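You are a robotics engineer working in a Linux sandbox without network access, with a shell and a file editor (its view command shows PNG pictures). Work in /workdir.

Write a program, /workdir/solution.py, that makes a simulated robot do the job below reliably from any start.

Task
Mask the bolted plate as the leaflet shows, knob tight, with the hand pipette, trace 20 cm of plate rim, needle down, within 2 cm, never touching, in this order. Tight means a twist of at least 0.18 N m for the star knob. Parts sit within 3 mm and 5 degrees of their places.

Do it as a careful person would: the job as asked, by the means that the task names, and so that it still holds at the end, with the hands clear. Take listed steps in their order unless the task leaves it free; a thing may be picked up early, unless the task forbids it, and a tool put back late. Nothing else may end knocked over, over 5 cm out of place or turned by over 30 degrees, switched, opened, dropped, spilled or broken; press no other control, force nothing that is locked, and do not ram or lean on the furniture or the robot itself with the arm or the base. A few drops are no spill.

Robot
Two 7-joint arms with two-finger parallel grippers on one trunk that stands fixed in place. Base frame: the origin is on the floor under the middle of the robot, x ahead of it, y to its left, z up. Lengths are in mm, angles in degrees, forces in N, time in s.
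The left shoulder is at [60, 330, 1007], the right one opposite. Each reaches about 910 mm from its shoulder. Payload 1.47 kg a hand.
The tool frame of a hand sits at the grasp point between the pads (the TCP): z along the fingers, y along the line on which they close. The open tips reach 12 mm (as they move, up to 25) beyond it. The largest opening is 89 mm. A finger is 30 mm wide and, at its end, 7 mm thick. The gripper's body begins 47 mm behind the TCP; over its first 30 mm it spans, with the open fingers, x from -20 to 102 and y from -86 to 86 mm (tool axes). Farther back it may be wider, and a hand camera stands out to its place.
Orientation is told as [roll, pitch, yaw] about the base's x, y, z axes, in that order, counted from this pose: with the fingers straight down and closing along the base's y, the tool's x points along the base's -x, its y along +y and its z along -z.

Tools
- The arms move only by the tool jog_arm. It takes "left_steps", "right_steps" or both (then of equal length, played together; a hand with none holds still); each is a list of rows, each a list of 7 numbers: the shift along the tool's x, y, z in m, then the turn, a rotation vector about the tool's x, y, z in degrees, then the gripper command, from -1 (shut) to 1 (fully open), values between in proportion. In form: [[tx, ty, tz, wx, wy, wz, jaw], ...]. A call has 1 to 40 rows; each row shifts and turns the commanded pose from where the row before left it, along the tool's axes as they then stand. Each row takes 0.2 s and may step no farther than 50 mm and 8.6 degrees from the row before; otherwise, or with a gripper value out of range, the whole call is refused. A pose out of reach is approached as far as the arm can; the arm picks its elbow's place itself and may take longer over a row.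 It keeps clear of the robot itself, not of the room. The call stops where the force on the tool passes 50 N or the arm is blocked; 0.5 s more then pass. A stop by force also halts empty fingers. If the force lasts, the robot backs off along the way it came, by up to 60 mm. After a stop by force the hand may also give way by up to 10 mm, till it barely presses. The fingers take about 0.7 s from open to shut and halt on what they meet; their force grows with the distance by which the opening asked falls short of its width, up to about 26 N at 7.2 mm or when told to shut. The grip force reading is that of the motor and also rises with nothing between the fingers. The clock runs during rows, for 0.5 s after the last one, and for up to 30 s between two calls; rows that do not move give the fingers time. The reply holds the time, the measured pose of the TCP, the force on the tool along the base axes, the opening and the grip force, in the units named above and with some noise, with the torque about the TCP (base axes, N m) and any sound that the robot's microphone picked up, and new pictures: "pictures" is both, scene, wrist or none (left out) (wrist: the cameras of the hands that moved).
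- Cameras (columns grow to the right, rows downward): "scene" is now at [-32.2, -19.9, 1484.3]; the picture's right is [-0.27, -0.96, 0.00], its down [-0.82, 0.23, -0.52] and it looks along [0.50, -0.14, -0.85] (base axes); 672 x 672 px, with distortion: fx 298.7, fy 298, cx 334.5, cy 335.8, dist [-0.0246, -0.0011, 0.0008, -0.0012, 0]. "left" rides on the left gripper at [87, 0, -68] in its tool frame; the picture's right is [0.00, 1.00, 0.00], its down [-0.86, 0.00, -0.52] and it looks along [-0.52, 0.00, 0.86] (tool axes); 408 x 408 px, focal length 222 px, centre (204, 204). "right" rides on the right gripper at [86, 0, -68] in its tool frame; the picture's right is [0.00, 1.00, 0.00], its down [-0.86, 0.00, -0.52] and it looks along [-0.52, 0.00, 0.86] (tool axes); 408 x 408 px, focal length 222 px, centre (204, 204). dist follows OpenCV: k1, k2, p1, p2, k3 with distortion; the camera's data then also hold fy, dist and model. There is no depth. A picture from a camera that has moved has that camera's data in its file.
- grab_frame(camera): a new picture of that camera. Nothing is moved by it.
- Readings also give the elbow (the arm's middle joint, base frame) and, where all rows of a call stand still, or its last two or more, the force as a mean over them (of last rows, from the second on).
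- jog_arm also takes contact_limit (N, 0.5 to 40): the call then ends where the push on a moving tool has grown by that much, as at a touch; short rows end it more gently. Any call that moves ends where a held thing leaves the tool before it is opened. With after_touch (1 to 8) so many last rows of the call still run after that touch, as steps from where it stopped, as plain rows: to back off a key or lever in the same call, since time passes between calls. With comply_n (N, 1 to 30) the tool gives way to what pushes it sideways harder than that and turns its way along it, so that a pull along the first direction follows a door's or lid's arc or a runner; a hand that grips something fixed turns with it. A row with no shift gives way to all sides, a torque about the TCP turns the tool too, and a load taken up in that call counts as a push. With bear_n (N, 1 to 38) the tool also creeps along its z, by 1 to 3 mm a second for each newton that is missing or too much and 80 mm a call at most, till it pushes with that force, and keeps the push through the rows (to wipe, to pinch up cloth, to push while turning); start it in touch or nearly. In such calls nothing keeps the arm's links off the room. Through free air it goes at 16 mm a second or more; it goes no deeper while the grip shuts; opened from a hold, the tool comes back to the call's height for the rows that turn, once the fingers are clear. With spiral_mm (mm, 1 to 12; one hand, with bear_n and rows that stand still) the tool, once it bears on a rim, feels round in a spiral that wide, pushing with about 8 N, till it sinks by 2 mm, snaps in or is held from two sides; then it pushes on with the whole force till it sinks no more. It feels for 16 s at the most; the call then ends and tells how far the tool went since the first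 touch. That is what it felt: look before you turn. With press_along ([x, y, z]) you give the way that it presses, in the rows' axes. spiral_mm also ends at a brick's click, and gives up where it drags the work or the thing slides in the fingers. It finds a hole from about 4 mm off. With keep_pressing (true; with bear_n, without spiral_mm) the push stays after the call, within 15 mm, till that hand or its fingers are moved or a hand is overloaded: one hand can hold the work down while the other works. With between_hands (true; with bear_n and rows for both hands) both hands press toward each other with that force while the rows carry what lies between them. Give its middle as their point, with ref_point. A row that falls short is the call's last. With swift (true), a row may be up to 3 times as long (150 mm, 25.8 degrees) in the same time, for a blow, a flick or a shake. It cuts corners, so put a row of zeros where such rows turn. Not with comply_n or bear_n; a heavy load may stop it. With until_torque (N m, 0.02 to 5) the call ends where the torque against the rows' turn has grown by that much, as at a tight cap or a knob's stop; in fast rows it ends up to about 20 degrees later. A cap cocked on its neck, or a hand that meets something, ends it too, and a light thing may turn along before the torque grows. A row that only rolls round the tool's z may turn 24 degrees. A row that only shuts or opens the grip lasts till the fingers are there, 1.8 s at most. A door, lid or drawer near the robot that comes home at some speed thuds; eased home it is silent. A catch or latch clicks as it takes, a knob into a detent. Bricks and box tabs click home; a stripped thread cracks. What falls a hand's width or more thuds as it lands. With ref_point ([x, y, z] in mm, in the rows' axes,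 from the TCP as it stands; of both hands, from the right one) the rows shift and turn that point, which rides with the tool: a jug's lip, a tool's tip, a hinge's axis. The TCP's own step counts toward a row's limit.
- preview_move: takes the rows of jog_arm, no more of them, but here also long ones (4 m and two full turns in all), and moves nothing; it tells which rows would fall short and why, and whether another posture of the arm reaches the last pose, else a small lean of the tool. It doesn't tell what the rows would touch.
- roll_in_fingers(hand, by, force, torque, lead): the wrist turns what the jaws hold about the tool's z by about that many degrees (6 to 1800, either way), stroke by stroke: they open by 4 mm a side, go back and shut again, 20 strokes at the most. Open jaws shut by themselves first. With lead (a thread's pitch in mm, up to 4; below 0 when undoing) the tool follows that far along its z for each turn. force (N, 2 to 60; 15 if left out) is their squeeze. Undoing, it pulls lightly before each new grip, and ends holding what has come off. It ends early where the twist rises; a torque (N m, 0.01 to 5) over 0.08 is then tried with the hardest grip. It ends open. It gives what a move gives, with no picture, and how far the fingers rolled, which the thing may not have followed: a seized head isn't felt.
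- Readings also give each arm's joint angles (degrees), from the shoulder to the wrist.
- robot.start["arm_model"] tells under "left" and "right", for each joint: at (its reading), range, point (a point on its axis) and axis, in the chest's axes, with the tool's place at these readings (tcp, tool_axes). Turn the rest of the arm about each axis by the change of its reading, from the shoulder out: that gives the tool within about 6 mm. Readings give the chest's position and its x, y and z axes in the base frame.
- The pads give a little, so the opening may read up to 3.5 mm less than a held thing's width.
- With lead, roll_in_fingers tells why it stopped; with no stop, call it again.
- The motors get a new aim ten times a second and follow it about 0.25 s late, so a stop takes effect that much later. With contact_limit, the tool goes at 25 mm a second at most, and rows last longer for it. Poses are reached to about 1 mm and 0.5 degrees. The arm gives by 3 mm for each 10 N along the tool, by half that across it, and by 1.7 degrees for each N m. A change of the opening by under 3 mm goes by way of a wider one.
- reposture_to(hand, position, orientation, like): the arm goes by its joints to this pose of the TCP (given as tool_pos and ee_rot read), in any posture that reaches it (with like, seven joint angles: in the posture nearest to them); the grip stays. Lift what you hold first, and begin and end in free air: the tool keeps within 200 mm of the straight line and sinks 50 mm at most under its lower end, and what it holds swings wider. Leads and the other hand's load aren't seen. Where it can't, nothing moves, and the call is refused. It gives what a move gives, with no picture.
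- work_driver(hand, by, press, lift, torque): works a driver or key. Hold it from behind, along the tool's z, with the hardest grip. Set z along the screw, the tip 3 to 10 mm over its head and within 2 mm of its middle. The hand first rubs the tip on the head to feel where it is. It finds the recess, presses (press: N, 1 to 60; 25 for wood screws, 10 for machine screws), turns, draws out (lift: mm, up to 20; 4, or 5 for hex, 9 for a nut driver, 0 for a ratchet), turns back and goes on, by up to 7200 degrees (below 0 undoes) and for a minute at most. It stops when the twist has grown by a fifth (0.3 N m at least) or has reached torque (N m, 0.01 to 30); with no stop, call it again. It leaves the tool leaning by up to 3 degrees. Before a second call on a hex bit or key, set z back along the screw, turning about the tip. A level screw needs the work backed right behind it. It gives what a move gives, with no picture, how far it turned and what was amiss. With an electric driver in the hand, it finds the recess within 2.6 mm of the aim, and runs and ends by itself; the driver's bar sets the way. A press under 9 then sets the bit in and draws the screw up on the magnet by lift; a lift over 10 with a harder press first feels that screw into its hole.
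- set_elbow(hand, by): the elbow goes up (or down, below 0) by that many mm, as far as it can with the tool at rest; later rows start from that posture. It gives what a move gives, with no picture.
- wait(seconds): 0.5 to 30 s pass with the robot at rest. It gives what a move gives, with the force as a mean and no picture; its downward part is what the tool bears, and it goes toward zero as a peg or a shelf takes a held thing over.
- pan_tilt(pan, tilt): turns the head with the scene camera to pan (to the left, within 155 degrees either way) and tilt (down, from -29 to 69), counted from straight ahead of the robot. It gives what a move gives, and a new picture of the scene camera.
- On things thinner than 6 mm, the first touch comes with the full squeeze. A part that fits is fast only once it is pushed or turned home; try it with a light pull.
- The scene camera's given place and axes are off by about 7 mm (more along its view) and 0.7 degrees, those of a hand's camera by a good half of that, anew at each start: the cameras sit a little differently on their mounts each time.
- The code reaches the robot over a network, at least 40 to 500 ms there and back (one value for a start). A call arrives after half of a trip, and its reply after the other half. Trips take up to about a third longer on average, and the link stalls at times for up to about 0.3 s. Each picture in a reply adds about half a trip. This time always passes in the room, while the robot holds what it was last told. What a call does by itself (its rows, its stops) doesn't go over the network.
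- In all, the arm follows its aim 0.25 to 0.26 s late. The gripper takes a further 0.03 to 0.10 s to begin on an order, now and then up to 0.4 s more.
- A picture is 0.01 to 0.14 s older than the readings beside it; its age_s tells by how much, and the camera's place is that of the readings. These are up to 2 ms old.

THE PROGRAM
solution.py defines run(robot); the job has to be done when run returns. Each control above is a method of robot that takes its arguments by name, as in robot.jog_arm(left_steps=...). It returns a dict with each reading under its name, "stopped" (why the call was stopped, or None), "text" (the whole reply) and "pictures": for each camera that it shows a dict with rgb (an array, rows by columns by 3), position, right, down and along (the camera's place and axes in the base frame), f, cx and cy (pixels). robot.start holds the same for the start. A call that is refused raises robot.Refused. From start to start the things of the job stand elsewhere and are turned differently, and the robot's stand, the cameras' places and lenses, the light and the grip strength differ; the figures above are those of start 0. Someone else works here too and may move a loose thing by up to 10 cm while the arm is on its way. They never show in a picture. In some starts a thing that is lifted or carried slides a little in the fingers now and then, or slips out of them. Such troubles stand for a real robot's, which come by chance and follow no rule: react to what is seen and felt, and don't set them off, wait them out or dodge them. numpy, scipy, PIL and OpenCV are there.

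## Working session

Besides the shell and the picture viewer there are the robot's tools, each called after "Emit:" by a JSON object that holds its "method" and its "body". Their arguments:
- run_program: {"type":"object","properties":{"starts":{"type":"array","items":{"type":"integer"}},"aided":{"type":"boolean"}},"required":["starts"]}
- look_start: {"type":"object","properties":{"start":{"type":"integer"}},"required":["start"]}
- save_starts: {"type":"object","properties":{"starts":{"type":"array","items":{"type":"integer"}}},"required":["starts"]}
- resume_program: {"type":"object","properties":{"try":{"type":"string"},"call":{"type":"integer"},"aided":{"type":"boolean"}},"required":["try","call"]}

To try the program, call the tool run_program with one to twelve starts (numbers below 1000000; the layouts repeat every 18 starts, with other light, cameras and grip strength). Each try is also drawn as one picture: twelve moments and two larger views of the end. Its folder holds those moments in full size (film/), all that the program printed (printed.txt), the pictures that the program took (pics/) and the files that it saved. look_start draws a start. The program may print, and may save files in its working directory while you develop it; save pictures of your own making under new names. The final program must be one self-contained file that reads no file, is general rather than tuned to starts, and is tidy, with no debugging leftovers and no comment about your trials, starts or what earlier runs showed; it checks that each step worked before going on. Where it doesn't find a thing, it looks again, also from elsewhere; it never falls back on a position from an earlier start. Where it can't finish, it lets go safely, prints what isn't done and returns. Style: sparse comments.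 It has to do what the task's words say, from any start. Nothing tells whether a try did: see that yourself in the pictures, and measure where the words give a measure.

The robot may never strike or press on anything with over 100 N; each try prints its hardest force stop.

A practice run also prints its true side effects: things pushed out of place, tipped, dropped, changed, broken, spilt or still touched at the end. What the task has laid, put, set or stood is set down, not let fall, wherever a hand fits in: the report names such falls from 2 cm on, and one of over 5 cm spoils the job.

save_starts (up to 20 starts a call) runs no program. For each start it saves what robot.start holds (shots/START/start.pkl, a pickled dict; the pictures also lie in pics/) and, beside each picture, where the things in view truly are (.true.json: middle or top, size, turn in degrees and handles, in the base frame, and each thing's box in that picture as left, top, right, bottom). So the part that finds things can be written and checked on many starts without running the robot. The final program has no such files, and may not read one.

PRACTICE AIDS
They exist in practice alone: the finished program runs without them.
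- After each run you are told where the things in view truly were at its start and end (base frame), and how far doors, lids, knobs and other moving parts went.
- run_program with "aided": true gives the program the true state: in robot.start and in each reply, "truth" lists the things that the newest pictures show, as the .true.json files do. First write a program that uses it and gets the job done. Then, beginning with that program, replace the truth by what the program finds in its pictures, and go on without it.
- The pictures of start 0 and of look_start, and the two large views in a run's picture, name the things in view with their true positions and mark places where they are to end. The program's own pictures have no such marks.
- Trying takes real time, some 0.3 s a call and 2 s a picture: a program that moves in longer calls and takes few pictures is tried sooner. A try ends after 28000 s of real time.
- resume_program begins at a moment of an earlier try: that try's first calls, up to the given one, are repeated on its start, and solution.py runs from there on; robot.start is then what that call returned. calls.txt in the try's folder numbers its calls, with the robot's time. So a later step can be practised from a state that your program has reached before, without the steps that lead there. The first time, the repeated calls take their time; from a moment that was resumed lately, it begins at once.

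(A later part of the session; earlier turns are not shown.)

View /workdir/dev/o.png

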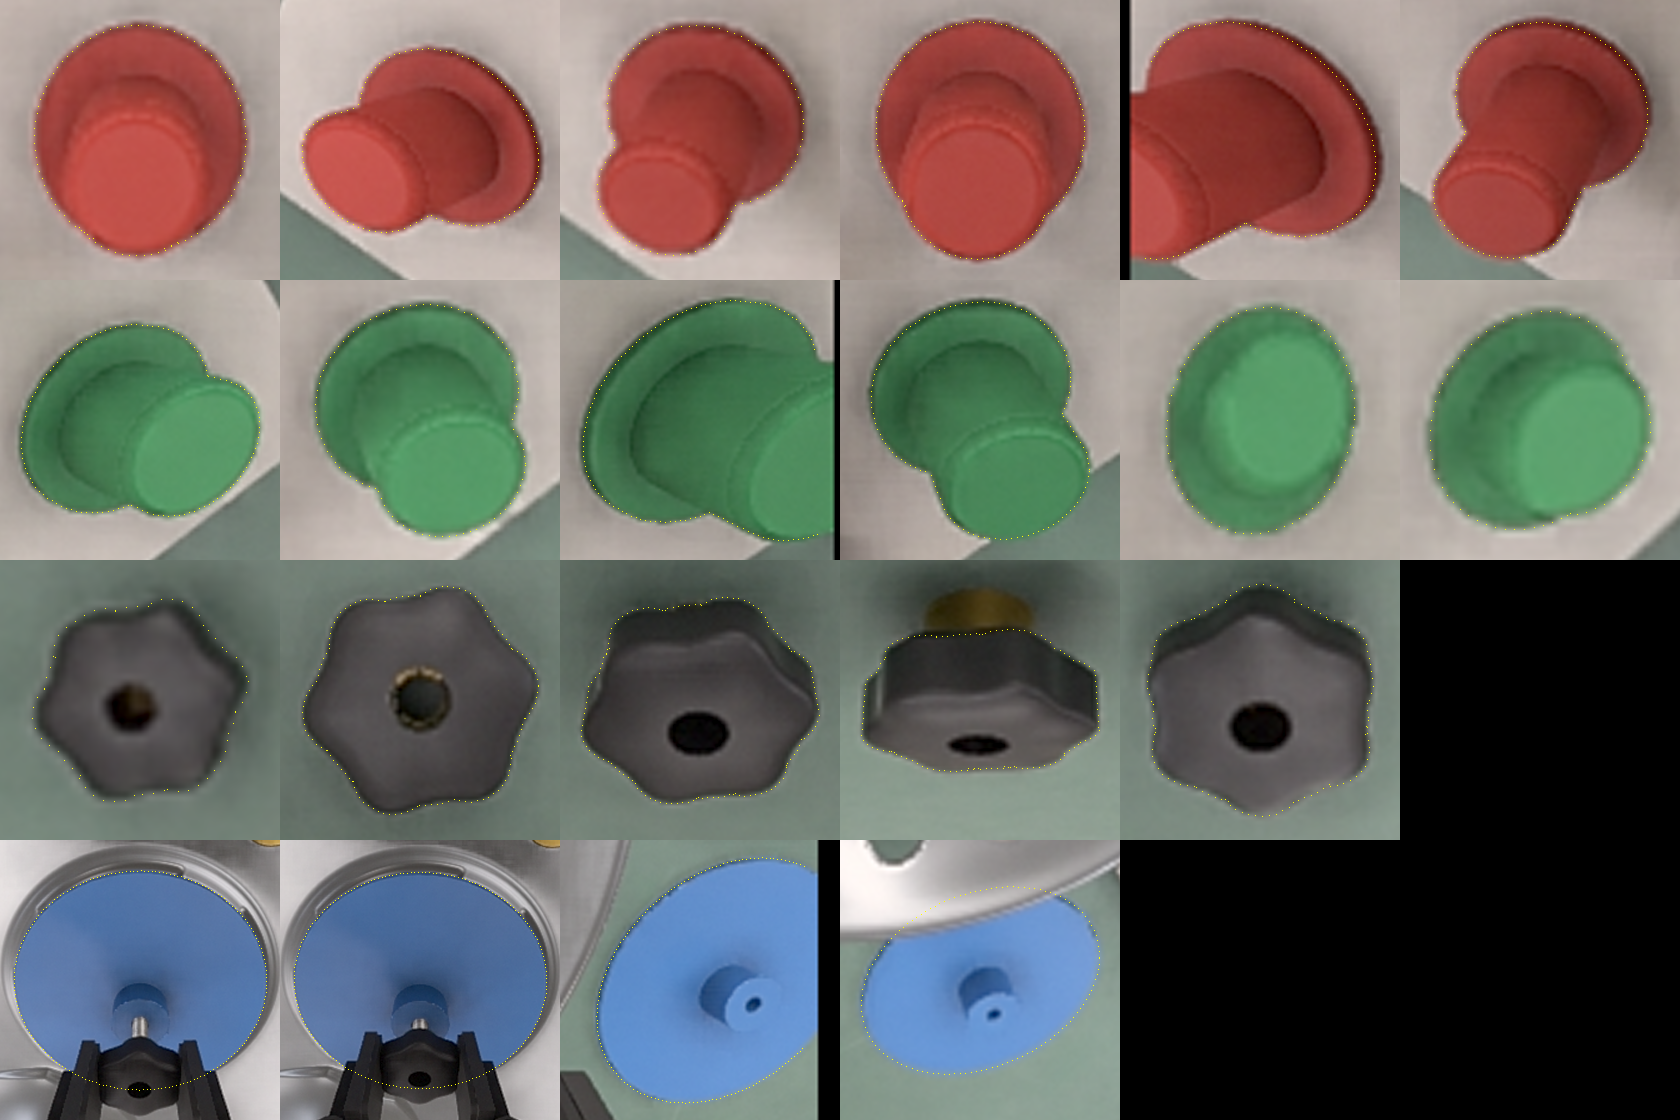

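View /workdir/dev/o2.png

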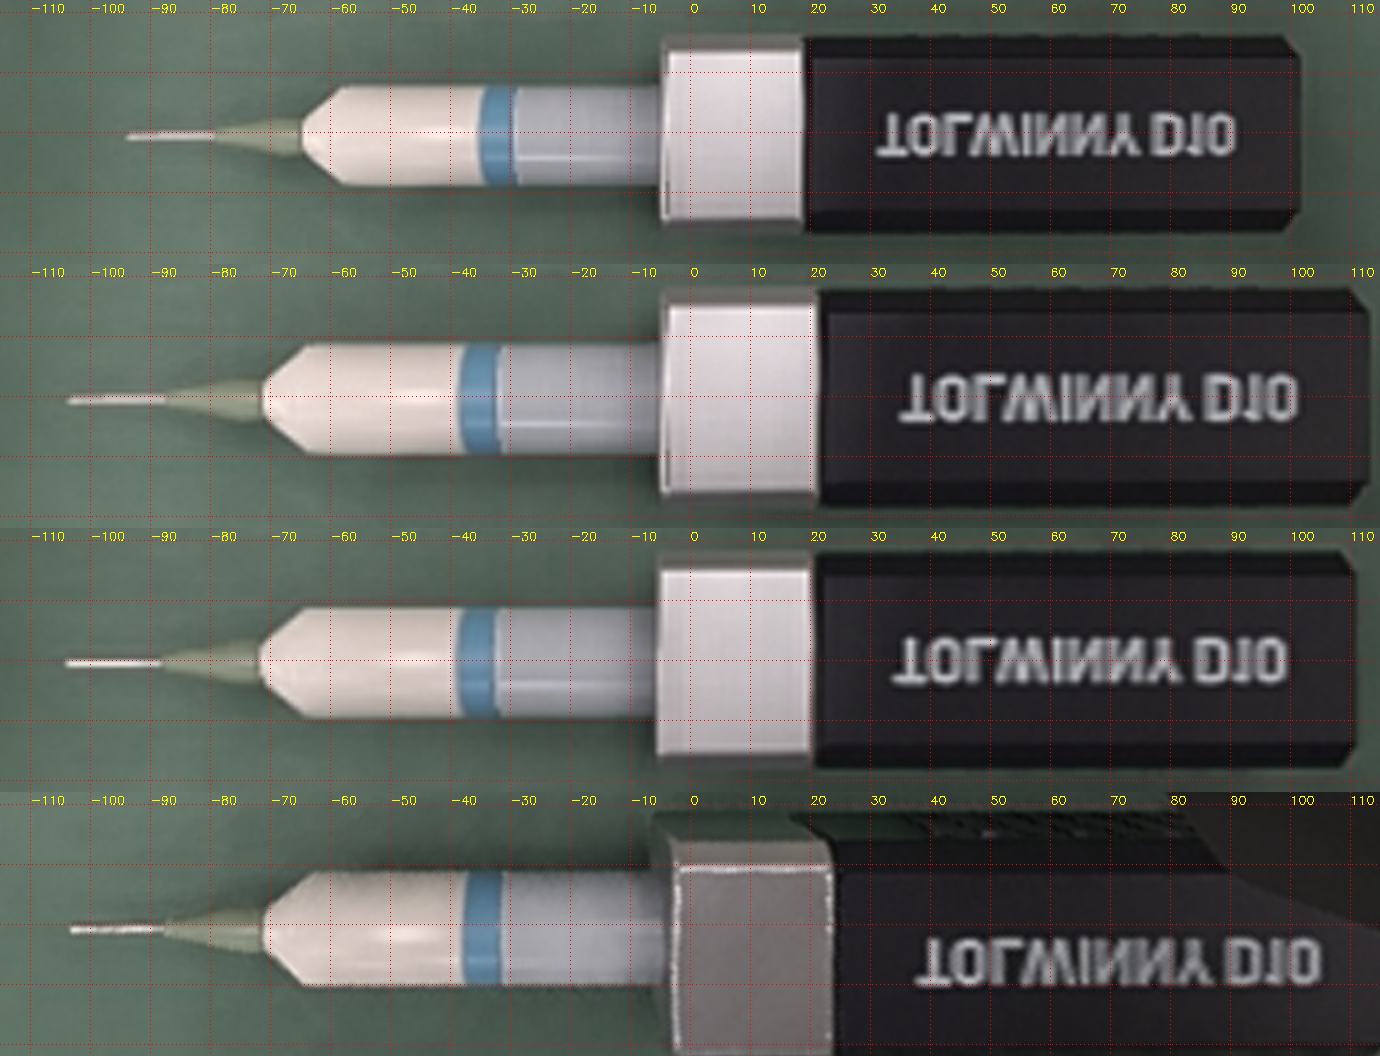

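```bash
cd /workdir && ls -la . dev src runs && cat src/a_geometry.py && cat src/c_vision.py
```

```text
.:
total 40
drwxr-xr-x  8 agent agent 4096 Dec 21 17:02 .
drwxr-xr-x 22 root  root  4096 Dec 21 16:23 ..
drwxr-xr-x  2 agent agent 4096 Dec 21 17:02 dev
drwxr-xr-x  2 agent agent 4096 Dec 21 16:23 pics
drwxr-xr-x  9 agent agent 4096 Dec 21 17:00 runs
drwxr-xr-x 20 agent agent 4096 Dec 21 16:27 shots
-rw-r--r--  1 agent agent 5828 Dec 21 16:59 solution.py
drwxr-xr-x  2 agent agent 4096 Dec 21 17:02 src
drwxr-xr-x  3 agent agent 4096 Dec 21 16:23 start0

dev:
total 11684
drwxr-xr-x 2 agent agent    4096 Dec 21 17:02 .
drwxr-xr-x 8 agent agent    4096 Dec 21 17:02 ..
-rw-r--r-- 1 agent agent     685 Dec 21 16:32 ba0.py
-rw-r--r-- 1 agent agent    1124 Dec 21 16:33 ba1.pkl
-rw-r--r-- 1 agent agent    3449 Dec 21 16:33 ba1.py
-rw-r--r-- 1 agent agent    3993 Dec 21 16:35 ba2.pkl
-rw-r--r-- 1 agent agent    1454 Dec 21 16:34 ba2.py
-rw-r--r-- 1 agent agent    4833 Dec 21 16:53 base.py
-rw-r--r-- 1 agent agent     767 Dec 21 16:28 e1.py
-rw-r--r-- 1 agent agent    1888 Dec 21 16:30 e2.py
-rw-r--r-- 1 agent agent    1181 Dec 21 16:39 e3.py
-rw-r--r-- 1 agent agent    1671 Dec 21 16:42 e4.py
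-rw-r--r-- 1 agent agent    1085 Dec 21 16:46 e5.py
-rw-r--r-- 1 agent agent    1119 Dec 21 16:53 e6.py
-rw-r--r-- 1 agent agent     995 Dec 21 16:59 e7.py
-rw-r--r-- 1 agent agent    1009 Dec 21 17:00 hand.py
-rw-r--r-- 1 agent agent     956 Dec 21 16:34 kin.py
-rw-r--r-- 1 agent agent 3235434 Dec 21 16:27 m0.png
-rw-r--r-- 1 agent agent 3177387 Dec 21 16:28 m1.png
-rw-r--r-- 1 agent agent 3204860 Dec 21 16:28 m2.png
-rw-r--r-- 1 agent agent     975 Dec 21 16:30 mont.py
-rw-r--r-- 1 agent agent 1279287 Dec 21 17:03 o.png
-rw-r--r-- 1 agent agent  960249 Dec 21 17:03 o2.png
-rw-r--r-- 1 agent agent     548 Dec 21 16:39 rim.pkl
-rw-r--r-- 1 agent agent    3384 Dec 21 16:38 rim.py
-rwxr-xr-x 1 agent agent      52 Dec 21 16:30 sh.sh
-rw-r--r-- 1 agent agent    3789 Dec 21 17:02 shape.py
-rw-r--r-- 1 agent agent     878 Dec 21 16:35 stud.py

runs:
total 36
drwxr-xr-x 9 agent agent 4096 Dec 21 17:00 .
drwxr-xr-x 8 agent agent 4096 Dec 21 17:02 ..
drwxr-xr-x 4 agent agent 4096 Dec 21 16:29 002_start0
drwxr-xr-x 4 agent agent 4096 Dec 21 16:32 003_start0
drwxr-xr-x 4 agent agent 4096 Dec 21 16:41 004_start0
drwxr-xr-x 4 agent agent 4096 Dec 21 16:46 005_start0
drwxr-xr-x 4 agent agent 4096 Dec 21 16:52 006_start0
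drwxr-xr-x 4 agent agent 4096 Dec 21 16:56 007_start0
drwxr-xr-x 4 agent agent 4096 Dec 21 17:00 008_start0

src:
total 20
drwxr-xr-x 2 agent agent 4096 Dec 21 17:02 .
drwxr-xr-x 8 agent agent 4096 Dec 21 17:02 ..
-rw-r--r-- 1 agent agent 2236 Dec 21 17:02 a_geometry.py
-rw-r--r-- 1 agent agent 5574 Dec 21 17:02 c_vision.py
"""Masks the seat plate as its leaflet shows, then traces the rim with the pipette.

Lengths are in mm, angles in degrees, and a pose is a 4 x 4 matrix in the base frame.
"""
import itertools
from dataclasses import dataclass

import cv2
import numpy as np
from scipy.interpolate import CubicSpline
from scipy.ndimage import gaussian_filter1d, map_coordinates
from scipy.optimize import least_squares
from scipy.spatial import cKDTree
from scipy.spatial.transform import Rotation

norm = np.linalg.norm
inv = np.linalg.inv
FLIP = np.diag([-1.0, 1.0, -1.0, 1.0])


class Trouble(Exception):
    """A step did not work."""


class Dropped(Trouble):
    """The held thing has left the fingers."""


# Geometry

def shift(x=0.0, y=0.0, z=0.0):
    pose = np.eye(4)
    pose[:3, 3] = x, y, z
    return pose


def turn(x=0.0, y=0.0, z=0.0):
    pose = np.eye(4)
    pose[:3, :3] = cv2.Rodrigues(np.radians([x, y, z], dtype=float))[0]
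    return pose


def step(six):
    return shift(*six[:3]) @ turn(*six[3:])


def difference(a, b):
    """The shift and turn that lead from pose a to pose b, in the axes of a."""
    d = inv(a) @ b
    return np.r_[d[:3, 3], Rotation.from_matrix(d[:3, :3]).as_rotvec(degrees=True)]


def carry(pose, points):
    return np.asarray(points, float) @ pose[:3, :3].T + pose[:3, 3]


def swing(axis):
    """The least turn that takes z to this direction."""
    pivot = np.cross([0, 0, 1.0], axis)
    angle = np.degrees(np.arctan2(norm(pivot), axis[2]))
    return turn(*(pivot * angle / max(norm(pivot), 1e-9)))


def heading(vector):
    return np.degrees(np.arctan2(vector[1], vector[0]))


def wrap(angle):
    return (angle + 180) % 360 - 180


def tilt(pose):
    return np.degrees(np.arccos(np.clip(pose[2, 2], -1, 1)))


def drum(radius, bottom, top, x=0.0, y=0.0, top_radius=None, sides=32):
    a = np.linspace(0, 2 * np.pi, sides, endpoint=False)
    ends = (radius, bottom), (top_radius or radius, top)
    return np.vstack([np.c_[x + r * np.cos(a), y + r * np.sin(a), np.full(sides, z)]
                      for r, z in ends])


def box(xs, ys, zs, count=(2, 2, 2)):
    axes = [np.linspace(*span, n) for span, n in zip((xs, ys, zs), count)]
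    return np.array(list(itertools.product(*axes)))


# Vision

class View:
    """A picture with its camera, corrected by what is known of the camera's mount."""

    def __init__(self, picture, mount=np.eye(4), hand=()):
        self.rgb = picture["rgb"].astype(np.float32)
        self.told = shift(*picture["position"])
        self.told[:3, :3] = np.transpose([picture[k] for k in ("right", "down", "along")])
        self.pose = self.told @ mount
        self.focal = np.array([picture["f"], picture.get("fy", picture["f"])])
        self.centre = np.array([picture["cx"], picture["cy"]]) - 0.5
        self.dist = np.array(picture.get("dist", np.zeros(5)), float)
        self.blind = np.zeros(self.rgb.shape[:2], np.uint8)
        for solid in hand:
            hull = cv2.convexHull(self.project(solid).clip(-3000, 3000).round().astype(np.int32))
            cv2.fillConvexPoly(self.blind, hull, 1)

    def project(self, points, pose=None):
        local = carry(inv(self.pose if pose is None else pose), points)
        x, y = (local[..., i] / np.maximum(local[..., 2], 5.0) for i in (0, 1))
        k1, k2, p1, p2, k3 = self.dist
        r = np.minimum(x * x + y * y, 3.0)
        gain = 1 + r * (k1 + r * (k2 + r * k3))
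        bent = (x * gain + 2 * p1 * x * y + p2 * (r + 2 * x * x),
                y * gain + 2 * p2 * x * y + p1 * (r + 2 * y * y))
        return np.stack(bent, -1) * self.focal + self.centre

    def on_plane(self, pixels, z):
        flat = (np.reshape(pixels, (-1, 1, 2)) - self.centre) / self.focal
        flat = cv2.undistortPoints(flat, np.eye(3), self.dist)[:, 0]
        rays = np.c_[flat, np.ones(len(flat))] @ self.pose[:3, :3].T
        eye = self.pose[:3, 3]
        return eye + rays * ((z - eye[2]) / np.minimum(rays[:, 2], -0.05))[:, None]

    def sample(self, image, pixels):
        return map_coordinates(image, [pixels[..., 1], pixels[..., 0]], order=1, mode="nearest")

    def shows(self, pixels):
        inside = ((pixels > 3) & (pixels < np.array(self.blind.shape[::-1]) - 4)).all(-1)
        return inside & (self.sample(self.blind.astype(np.float32), pixels) < 0.01)

    def tone(self, colour):
        return self.rgb @ np.array(TONES[colour], np.float32)


def outline(view, solids, pose, spacing=2.5):
    """Points on the visible outline of convex solids, with their outward normals in the picture."""
    points, normals, owners, hulls = [], [], [], []
    for number, solid in enumerate(solids):
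        pixels = view.project(carry(pose, solid))
        a = cv2.convexHull(pixels.astype(np.float32), returnPoints=False)[:, 0]
        b = np.roll(a, -1)
        sides = pixels[b] - pixels[a]
        lengths = norm(sides, axis=1) + 1e-9
        outward = sides[:, ::-1] * [1, -1] / lengths[:, None]
        ends = np.r_[0, np.cumsum(lengths)]
        along = np.arange(0, ends[-1], max(spacing, ends[-1] / 200))
        k = np.searchsorted(ends, along, "right") - 1
        share = ((along - ends[k]) / lengths[k])[:, None]
        points.append(solid[a[k]] * (1 - share) + solid[b[k]] * share)
        normals.append(outward[k])
        owners.append(np.full(len(k), number))
        hulls.append((outward, (outward * pixels[a]).sum(1)))
    points, normals, owners = np.vstack(points), np.vstack(normals), np.concatenate(owners)
    pixels = view.project(carry(pose, points))
    keep = view.shows(pixels) & view.shows(pixels + 2 * normals)
    for number, (outward, offsets) in enumerate(hulls):
        keep &= (owners == number) | (((pixels + normals) @ outward.T - offsets).max(1) > 0.5)
    return points[keep], normals[keep]


def edges(view, tone, solids, pose, reach):
    """Pairs outline points with the nearby places where the tone falls off."""
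    points, normals = outline(view, solids, pose)
    pixels = view.project(carry(pose, points))
    offsets = np.arange(-reach - 2, reach + 2.01, 0.25)
    profile = view.sample(tone, pixels[:, None] + normals[:, None] * offsets[:, None])
    fall = -4 * gaussian_filter1d(profile, 3, axis=1, order=1, mode="nearest")
    peak = (fall * np.exp(-0.5 * (offsets / (reach + 1)) ** 2)).argmax(1)
    strength = fall[np.arange(len(peak)), peak]
    near = abs(offsets - offsets[peak][:, None]) < 2.6
    weight = np.maximum(fall - 0.5 * strength[:, None], 0) * near + 1e-9
    found = (weight * offsets).sum(1) / weight.sum(1)
    good = (strength > 2.0) & (abs(found) <= reach)
    places = pixels + normals * found[:, None]
    return points[good], places[good], normals[good], len(points)


def fit_outline(views, part, pose, freedom, reaches=(8, 4, 2.5)):
    """Fits a part's pose to pictures; freedom gives its likely error in six own axes.

    Returns the pose and the share of the visible outline that the pictures bear out.
    """
    freedom = np.asarray(freedom, float)
    tones = [view.tone(part.colour) for view in views]
    state = np.zeros(6)
    for reach in reaches:
        pairs = [edges(view, tone, part.solids, pose @ step(state * freedom), reach)
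                 for view, tone in zip(views, tones)]

        def misses(state):
            trial = pose @ step(state * freedom)
            return np.concatenate([((view.project(carry(trial, points)) - places) * normals).sum(1)
                                   for view, (points, places, normals, _) in zip(views, pairs)])

        state = least_squares(lambda s: np.r_[misses(s), 0.3 * s], state,
                              loss="soft_l1" if reach > 4 else "cauchy", f_scale=reach / 4).x
    borne = (abs(misses(state)) < 1.3).sum() / max(sum(pair[3] for pair in pairs), 8)
    return pose @ step(state * freedom), borne
```

```bash
cd /workdir && cat dev/base.py dev/kin.py dev/shape.py dev/mont.py
```

```text
import numpy as np, cv2, pickle, json
from scipy.spatial.transform import Rotation as Rot
R0 = np.diag([-1.0, 1.0, -1.0])
def rot(rpy): return Rot.from_euler('xyz', rpy, degrees=True).as_matrix() @ R0
def rpy(R): return Rot.from_matrix(R @ R0).as_euler('xyz', degrees=True)
class B:
    def __init__(s, robot):
        s.r = robot; s.st = dict(robot.start); s.jaw = {'left': 1.0, 'right': 1.0}; s.n = 0
        for h in s.jaw:
            if s.st[h+'_grasp_force'] > 3: s.jaw[h] = -1.0
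    def upd(s, o):
        s.st.update(o); s.last = o; return o
    def pos(s, h): return np.array(s.st[h+'_tool_pos'], float)
    def R(s, h): return rot(s.st[h+'_ee_rot'])
    def rows(s, h, p, R=None, jaw=None, step=40., astep=8.):
        p0, R0_ = s.pos(h), s.R(h)
        R = R0_ if R is None else R
        jaw = s.jaw[h] if jaw is None else jaw
        rv = Rot.from_matrix(R0_.T @ R).as_rotvec()
        d = np.asarray(p, float) - p0
        n = int(max(1, np.ceil(np.linalg.norm(d)/step), np.ceil(np.degrees(np.linalg.norm(rv))/astep)))
        out = []
        for i in range(n):
            Ri = R0_ @ Rot.from_rotvec(rv*i/n).as_matrix()
            out.append([float(v) for v in [*(Ri.T @ d/n/1000), *np.degrees(rv/n), jaw]])
        return out
    def go(s, h, p, R=None, jaw=None, step=40., astep=8., still=0, **kw):
        rows = s.rows(h, p, R, jaw, step, astep)
        if jaw is not None: s.jaw[h] = jaw
        rows += [[0,0,0,0,0,0,s.jaw[h]]]*still
        while rows:
            o = s.upd(s.r.jog_arm(**{h+'_steps': rows[:40]}, **kw)); rows = rows[40:]
            if o['stopped']: print('STOPPED', o['stopped']); break
        print(h, 'go', np.round(p,1), None if R is None else rpy(R).round(1), '->', s.st[h+'_tool_pos'], s.st[h+'_ee_rot'], 'F', s.st[h+'_force'], 'gap', s.st[h+'_finger_gap'], 'q', s.st[h+'_joint angles'], 't', s.st['time_s'])
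        return o
    def grip(s, h, jaw):
        s.jaw[h] = jaw
        o = s.upd(s.r.jog_arm(**{h+'_steps': [[0,0,0,0,0,0,jaw]]}))
        print(h, 'grip', jaw, 'gap', s.st[h+'_finger_gap'], 'gf', s.st[h+'_grasp_force'], s.st[h+'_force'])
        return o
    def pic(s, c, name=None):
        o = s.r.grab_frame(camera=c); p = o['pictures'][c]
        name = name or f'{s.n:02d}_{c}'; s.n += 1
        pickle.dump(dict(pic=p, truth=o.get('truth'), st={k:v for k,v in s.st.items() if k not in ('pictures',)}), open(f'v_{name}.pkl', 'wb'))
        return p
    def campose(s, cam, look, yaw):
        # tool pose that puts the hand camera at cam, looking at look; yaw gives the way the picture's down points when looking straight down
        a = np.asarray(look, float) - cam; a /= np.linalg.norm(a)
        r = np.array([-np.sin(np.radians(yaw)), np.cos(np.radians(yaw)), 0]); r -= a*(r@a); r /= np.linalg.norm(r)
        Rc = np.column_stack([r, np.cross(a, r), a])
        Ct = np.column_stack([[0,1,0],[-.856,0,-.517],[-.517,0,.856]])
        R = Rot.from_matrix(Rc @ Ct.T).as_matrix()
        return np.asarray(cam, float) - R @ np.array([87,0,-68.]), R
    def rep(s, h, p, R, like):
        o = s.upd(s.r.reposture_to(hand=h, position=[float(v) for v in p], orientation=[float(v) for v in rpy(R)], like=like))
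        print(h, 'rep', np.round(p,1), rpy(R).round(1), '->', s.st[h+'_tool_pos'], s.st[h+'_ee_rot'], 'q', s.st[h+'_joint angles'], 't', s.st['time_s'], o['stopped'])
    def show(s, h, tag=''):
        o = s.last
        print(tag, {k: v for k, v in o.items() if k not in ('text','pictures','truth','chest position','chest axes','head pan, tilt') and not k.startswith('left' if h=='right' else 'right') and 'elbow' not in k and 'joint' not in k})
    def truth(s, name):
        o = s.r.grab_frame(camera='scene')
        for t in o['truth']:
            if name in t['name'] and (name != 'bung' or t['centre'][1] < 100): print('TRUTH', t['name'], t['centre'], t['yaw'], t['tilt'], t['foot_top_z'])
def jw(gap): return gap/44.5-1
def servo(b,h,p,R,tol=.35,**kw):
    for i in range(4):
        b.go(h,p,R,still=1,**kw)
        if np.linalg.norm(b.pos(h)-p)<tol: break
def frame(n, xdir):
    z=-np.asarray(n,float)/np.linalg.norm(n); x=np.asarray(xdir,float); x=x-z*(x@z); x/=np.linalg.norm(x)
    return np.column_stack([x,np.cross(z,x),z])
RINGS=[]
for x,y,z,a,c in [(113.0,0,783.3,-.433,0),(104.0,52.7,783.5,-.398,-.129),(78.0,97.7,783.8,-.291,-.226),(132.1,99.3,805.2,-.902,-.447),(13.8,184.1,806.5,-.082,-.425)]:
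    for s in ((1,-1) if y else (1,)):
        n=np.array([a,c*s,1]); RINGS.append((np.array([413+x,-149.5+y*s,z]),n/np.linalg.norm(n)))
def brief(b,h,tag,R=None,c=None):
    o=b.last
    print('>>',tag,'t',o['time_s'],'rel',None if R is None else (R.T@(b.pos(h)-c)).round(1),'F',(b.R(h).T@o[h+'_force']).round(1),'mean',o.get(h+'_mean force'),'T',o[h+'_torque'],'gap',o[h+'_finger_gap'],'heard',o.get('heard'),(o['stopped'] or '')[:60])
import sys; sys.path.insert(0,'dev')
from base import *
import glob
np.set_printoptions(suppress=True,linewidth=150,precision=2)
d=pickle.load(open('shots/0/start.pkl','rb'))
def fk(m,q):
    R=np.eye(3); t=np.zeros(3); P=[];A=[]
    for i in range(7):
        a=R@np.array(m['axis'][i]); a/=np.linalg.norm(a); p=R@np.array(m['point'][i])+t; P.append(p);A.append(a)
        Ri=Rot.from_rotvec(a*np.radians(q[i]-m['at'][i])).as_matrix()
        R=Ri@R; t=Ri@(t-p)+p
    return R@m['tcp']+t, R@np.array(m['tool_axes']).T, np.array(P),np.array(A)
for h in ('left','right'):
    m=d['arm_model'][h]
    print(h); 
    for a in fk(m,np.zeros(7)): print(a)
for f in sorted(glob.glob('runs/003_start0/v_*.pkl'))[::3]:
    v=pickle.load(open(f,'rb')); h='left' if '_b' in f else 'right'; st=v['st']
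    p,R,P,A=fk(d['arm_model'][h],st[h+'_joint angles'])
    print(p+[0,0,1007]-st[h+'_tool_pos'], np.degrees(Rot.from_matrix(R@rot(st[h+'_ee_rot']).T).as_rotvec()))
import sys, pickle, glob; sys.path.insert(0,'dev')
exec(open('src/a_geometry.py').read()); exec(open('src/c_vision.py').read())
from mont import mont
np.set_printoptions(suppress=True,linewidth=150,precision=2)
TONES=dict(brass=(.5,.5,-1),blue=(-.5,-.5,1),red=(1,-.5,-.5),green=(-.5,1,-.5),black=(-.33,-.33,-.33),bare=(1,-1,0))
x,_=pickle.load(open('dev/ba2.pkl','rb')); M=step(np.r_[x[:3],np.degrees(x[3:6]/100)])
def V(f): return View(pickle.load(open(f,'rb'))['pic'],M)
def shapefit(items,colour,build,p0,name):
    # items: (view,pose); params shared shape + per-item shift
    n=len(p0); st=np.r_[p0,np.zeros(3*len(items))]
    def P(st,i): d=st[n+3*i:n+3*i+3]; return shift(d[0],d[1])@items[i][1]@turn(z=d[2])
    for reach in (6,4,3,2,2):
        S=build(st[:n]); allp=np.vstack(S); pr=[]
        J=[(np.vstack(build(st[:n]+np.eye(n)[j]*.01))-allp)/.01 for j in range(n)]
        for i,(v,T) in enumerate(items):
            pts,pl,no,_=edges(v,v.tone(colour),S,P(st,i),reach)
            d,k=cKDTree(allp).query(pts); pr.append((pts,pl,no,np.array([j[k] for j in J])))
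        s0=st[:n].copy()
        f=lambda s:np.concatenate([((v.project(carry(P(s,i),pts+np.tensordot(s[:n]-s0,j,1)))-pl)*no).sum(1) for i,((v,T),(pts,pl,no,j)) in enumerate(zip(items,pr))]+[(s[:n]-p0)*.1,s[n:]*np.tile([1,1,.1],len(items))])
        r=least_squares(f,st,loss='cauchy',f_scale=.5); st=r.x
    print(name,st[:n],'rms',np.median(abs(r.fun)),'\n',st[n:].reshape(-1,3).T)
    ims=[]
    for i,(v,T) in enumerate(items[:6]):
        pts,_=outline(v,build(st[:n]),P(st,i),1.5); u=v.project(carry(P(st,i),pts)); c=(u.max(0)+u.min(0))/2; S=260/(np.ptp(u,axis=0).max()+6)
        A=np.array([[S,0,140-S*c[0]],[0,S,140-S*c[1]]]); im=cv2.warpAffine(v.rgb,A,(280,280),flags=cv2.INTER_CUBIC).clip(0,255); im=(255*(im/255)**.7).astype(np.uint8)
        for q in u@A[:,:2].T+A[:,2]: cv2.circle(im,tuple(q.round().astype(int)),0,(255,255,0),-1)
        ims.append(im)
    return ims+[ims[0]*0]*(6-len(ims))
R6='runs/006_start0/v_'
bung=lambda p:[drum(p[0],p[2],p[3],top_radius=p[4]),drum(p[1],0,p[2])]
G=[shift(*xy,756) for xy in [(366,284.5),(367,236.5),(367.7,188.5),(319.7,187)]]; Rd=[shift(*xy,756) for xy in [(318,283),(319,235),(270,282),(271,234)]]
def vis(v,T): u=v.project(T[:3,3]); return 40<u[0]<368 and 40<u[1]<230
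ims=[]
vs=[V(R6+n+'.pkl') for n in ('0a','0b','0c')]
ims+=shapefit([(v,T) for v in vs for T in Rd if vis(v,T)],'red',bung,[7,11.5,2.5,22,7],'red')
ims+=shapefit([(v,T) for v in vs for T in G if vis(v,T)],'green',bung,[8.5,13,2.5,22,8.5],'green')
knob=lambda p:[drum(p[0],p[1],p[2])]+[drum(p[3],p[1],p[2],p[4]*np.cos(a),p[4]*np.sin(a),sides=16) for a in np.radians(np.arange(0,360,60)+90)]
K=shift(416,-610,740)@turn(z=-111)
ims+=shapefit([(V(f),K) for f in ['runs/003_start0/v_k00.pkl','runs/003_start0/v_k04.pkl','runs/003_start0/v_k05.pkl','runs/003_start0/v_k06.pkl','runs/005_start0/v_k0.pkl']],'black',knob,[16,11,22,6,13.5],'knob')
ims+=shapefit([(V(f),shift(414.7,-149.4,773)) for f in ['runs/005_start0/v_k3.pkl','runs/005_start0/v_k4.pkl']]+[(V(f),shift(495,219,740)) for f in ['runs/003_start0/v_p04.pkl','runs/003_start0/v_p07.pkl']],'blue',lambda p:[drum(p[0],0,p[1],sides=96)],[74,2],'disc')
mont(ims,6)
# pipette rectified
ims=[]
for f,z in (('k01',774),('k01',757),('k03',757),('k02',757)):
    v=V(f'runs/003_start0/v_{f}.pkl'); a,b=np.meshgrid(np.arange(-115,115,1/6),np.arange(-22,22,1/6))
    u=v.project(np.stack([343+a,-444+b,a*0+z],-1)).astype(np.float32); im=cv2.remap(v.rgb,u[...,0],u[...,1],cv2.INTER_CUBIC).clip(0,255).astype(np.uint8)
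    for g in range(-110,115,10): im[::4,(g+115)*6]=(255,0,0); cv2.putText(im,str(g),((g+115)*6,12),0,.4,(255,255,0))
    for g in range(-20,22,10): im[(g+22)*6,::4]=(255,0,0)
    ims.append(im)
mont(ims,1,out='dev/o2.png')
import sys, pickle, glob, numpy as np, cv2
from PIL import Image
def load(f):
    if f.endswith('.pkl'): return pickle.load(open(f,'rb'))['pic']['rgb']
    return np.array(Image.open(f).convert('RGB'))
def mont(ims, cols, scale=1, out='dev/o.png', labels=None):
    ims=[cv2.resize(np.ascontiguousarray(i),None,fx=scale,fy=scale,interpolation=cv2.INTER_CUBIC if scale>1 else cv2.INTER_AREA) for i in ims]
    h=max(i.shape[0] for i in ims); w=max(i.shape[1] for i in ims)
    W=np.zeros((h*((len(ims)+cols-1)//cols),w*cols,3),np.uint8)
    for k,i in enumerate(ims):
        if labels: cv2.putText(i,str(labels[k]),(3,14),0,0.5,(255,255,0),1)
        W[k//cols*h:k//cols*h+i.shape[0],k%cols*w:k%cols*w+i.shape[1]]=i
    Image.fromarray(W).save(out)
if __name__=='__main__':
    cols=int(sys.argv[1]); sc=float(sys.argv[2]); r=sys.argv[3]=='r'
    fs=sys.argv[4:]
    mont([load(f)[::-1,::-1] if r else load(f) for f in fs],cols,sc,labels=[f.split('/')[-1][:-4] for f in fs])
```

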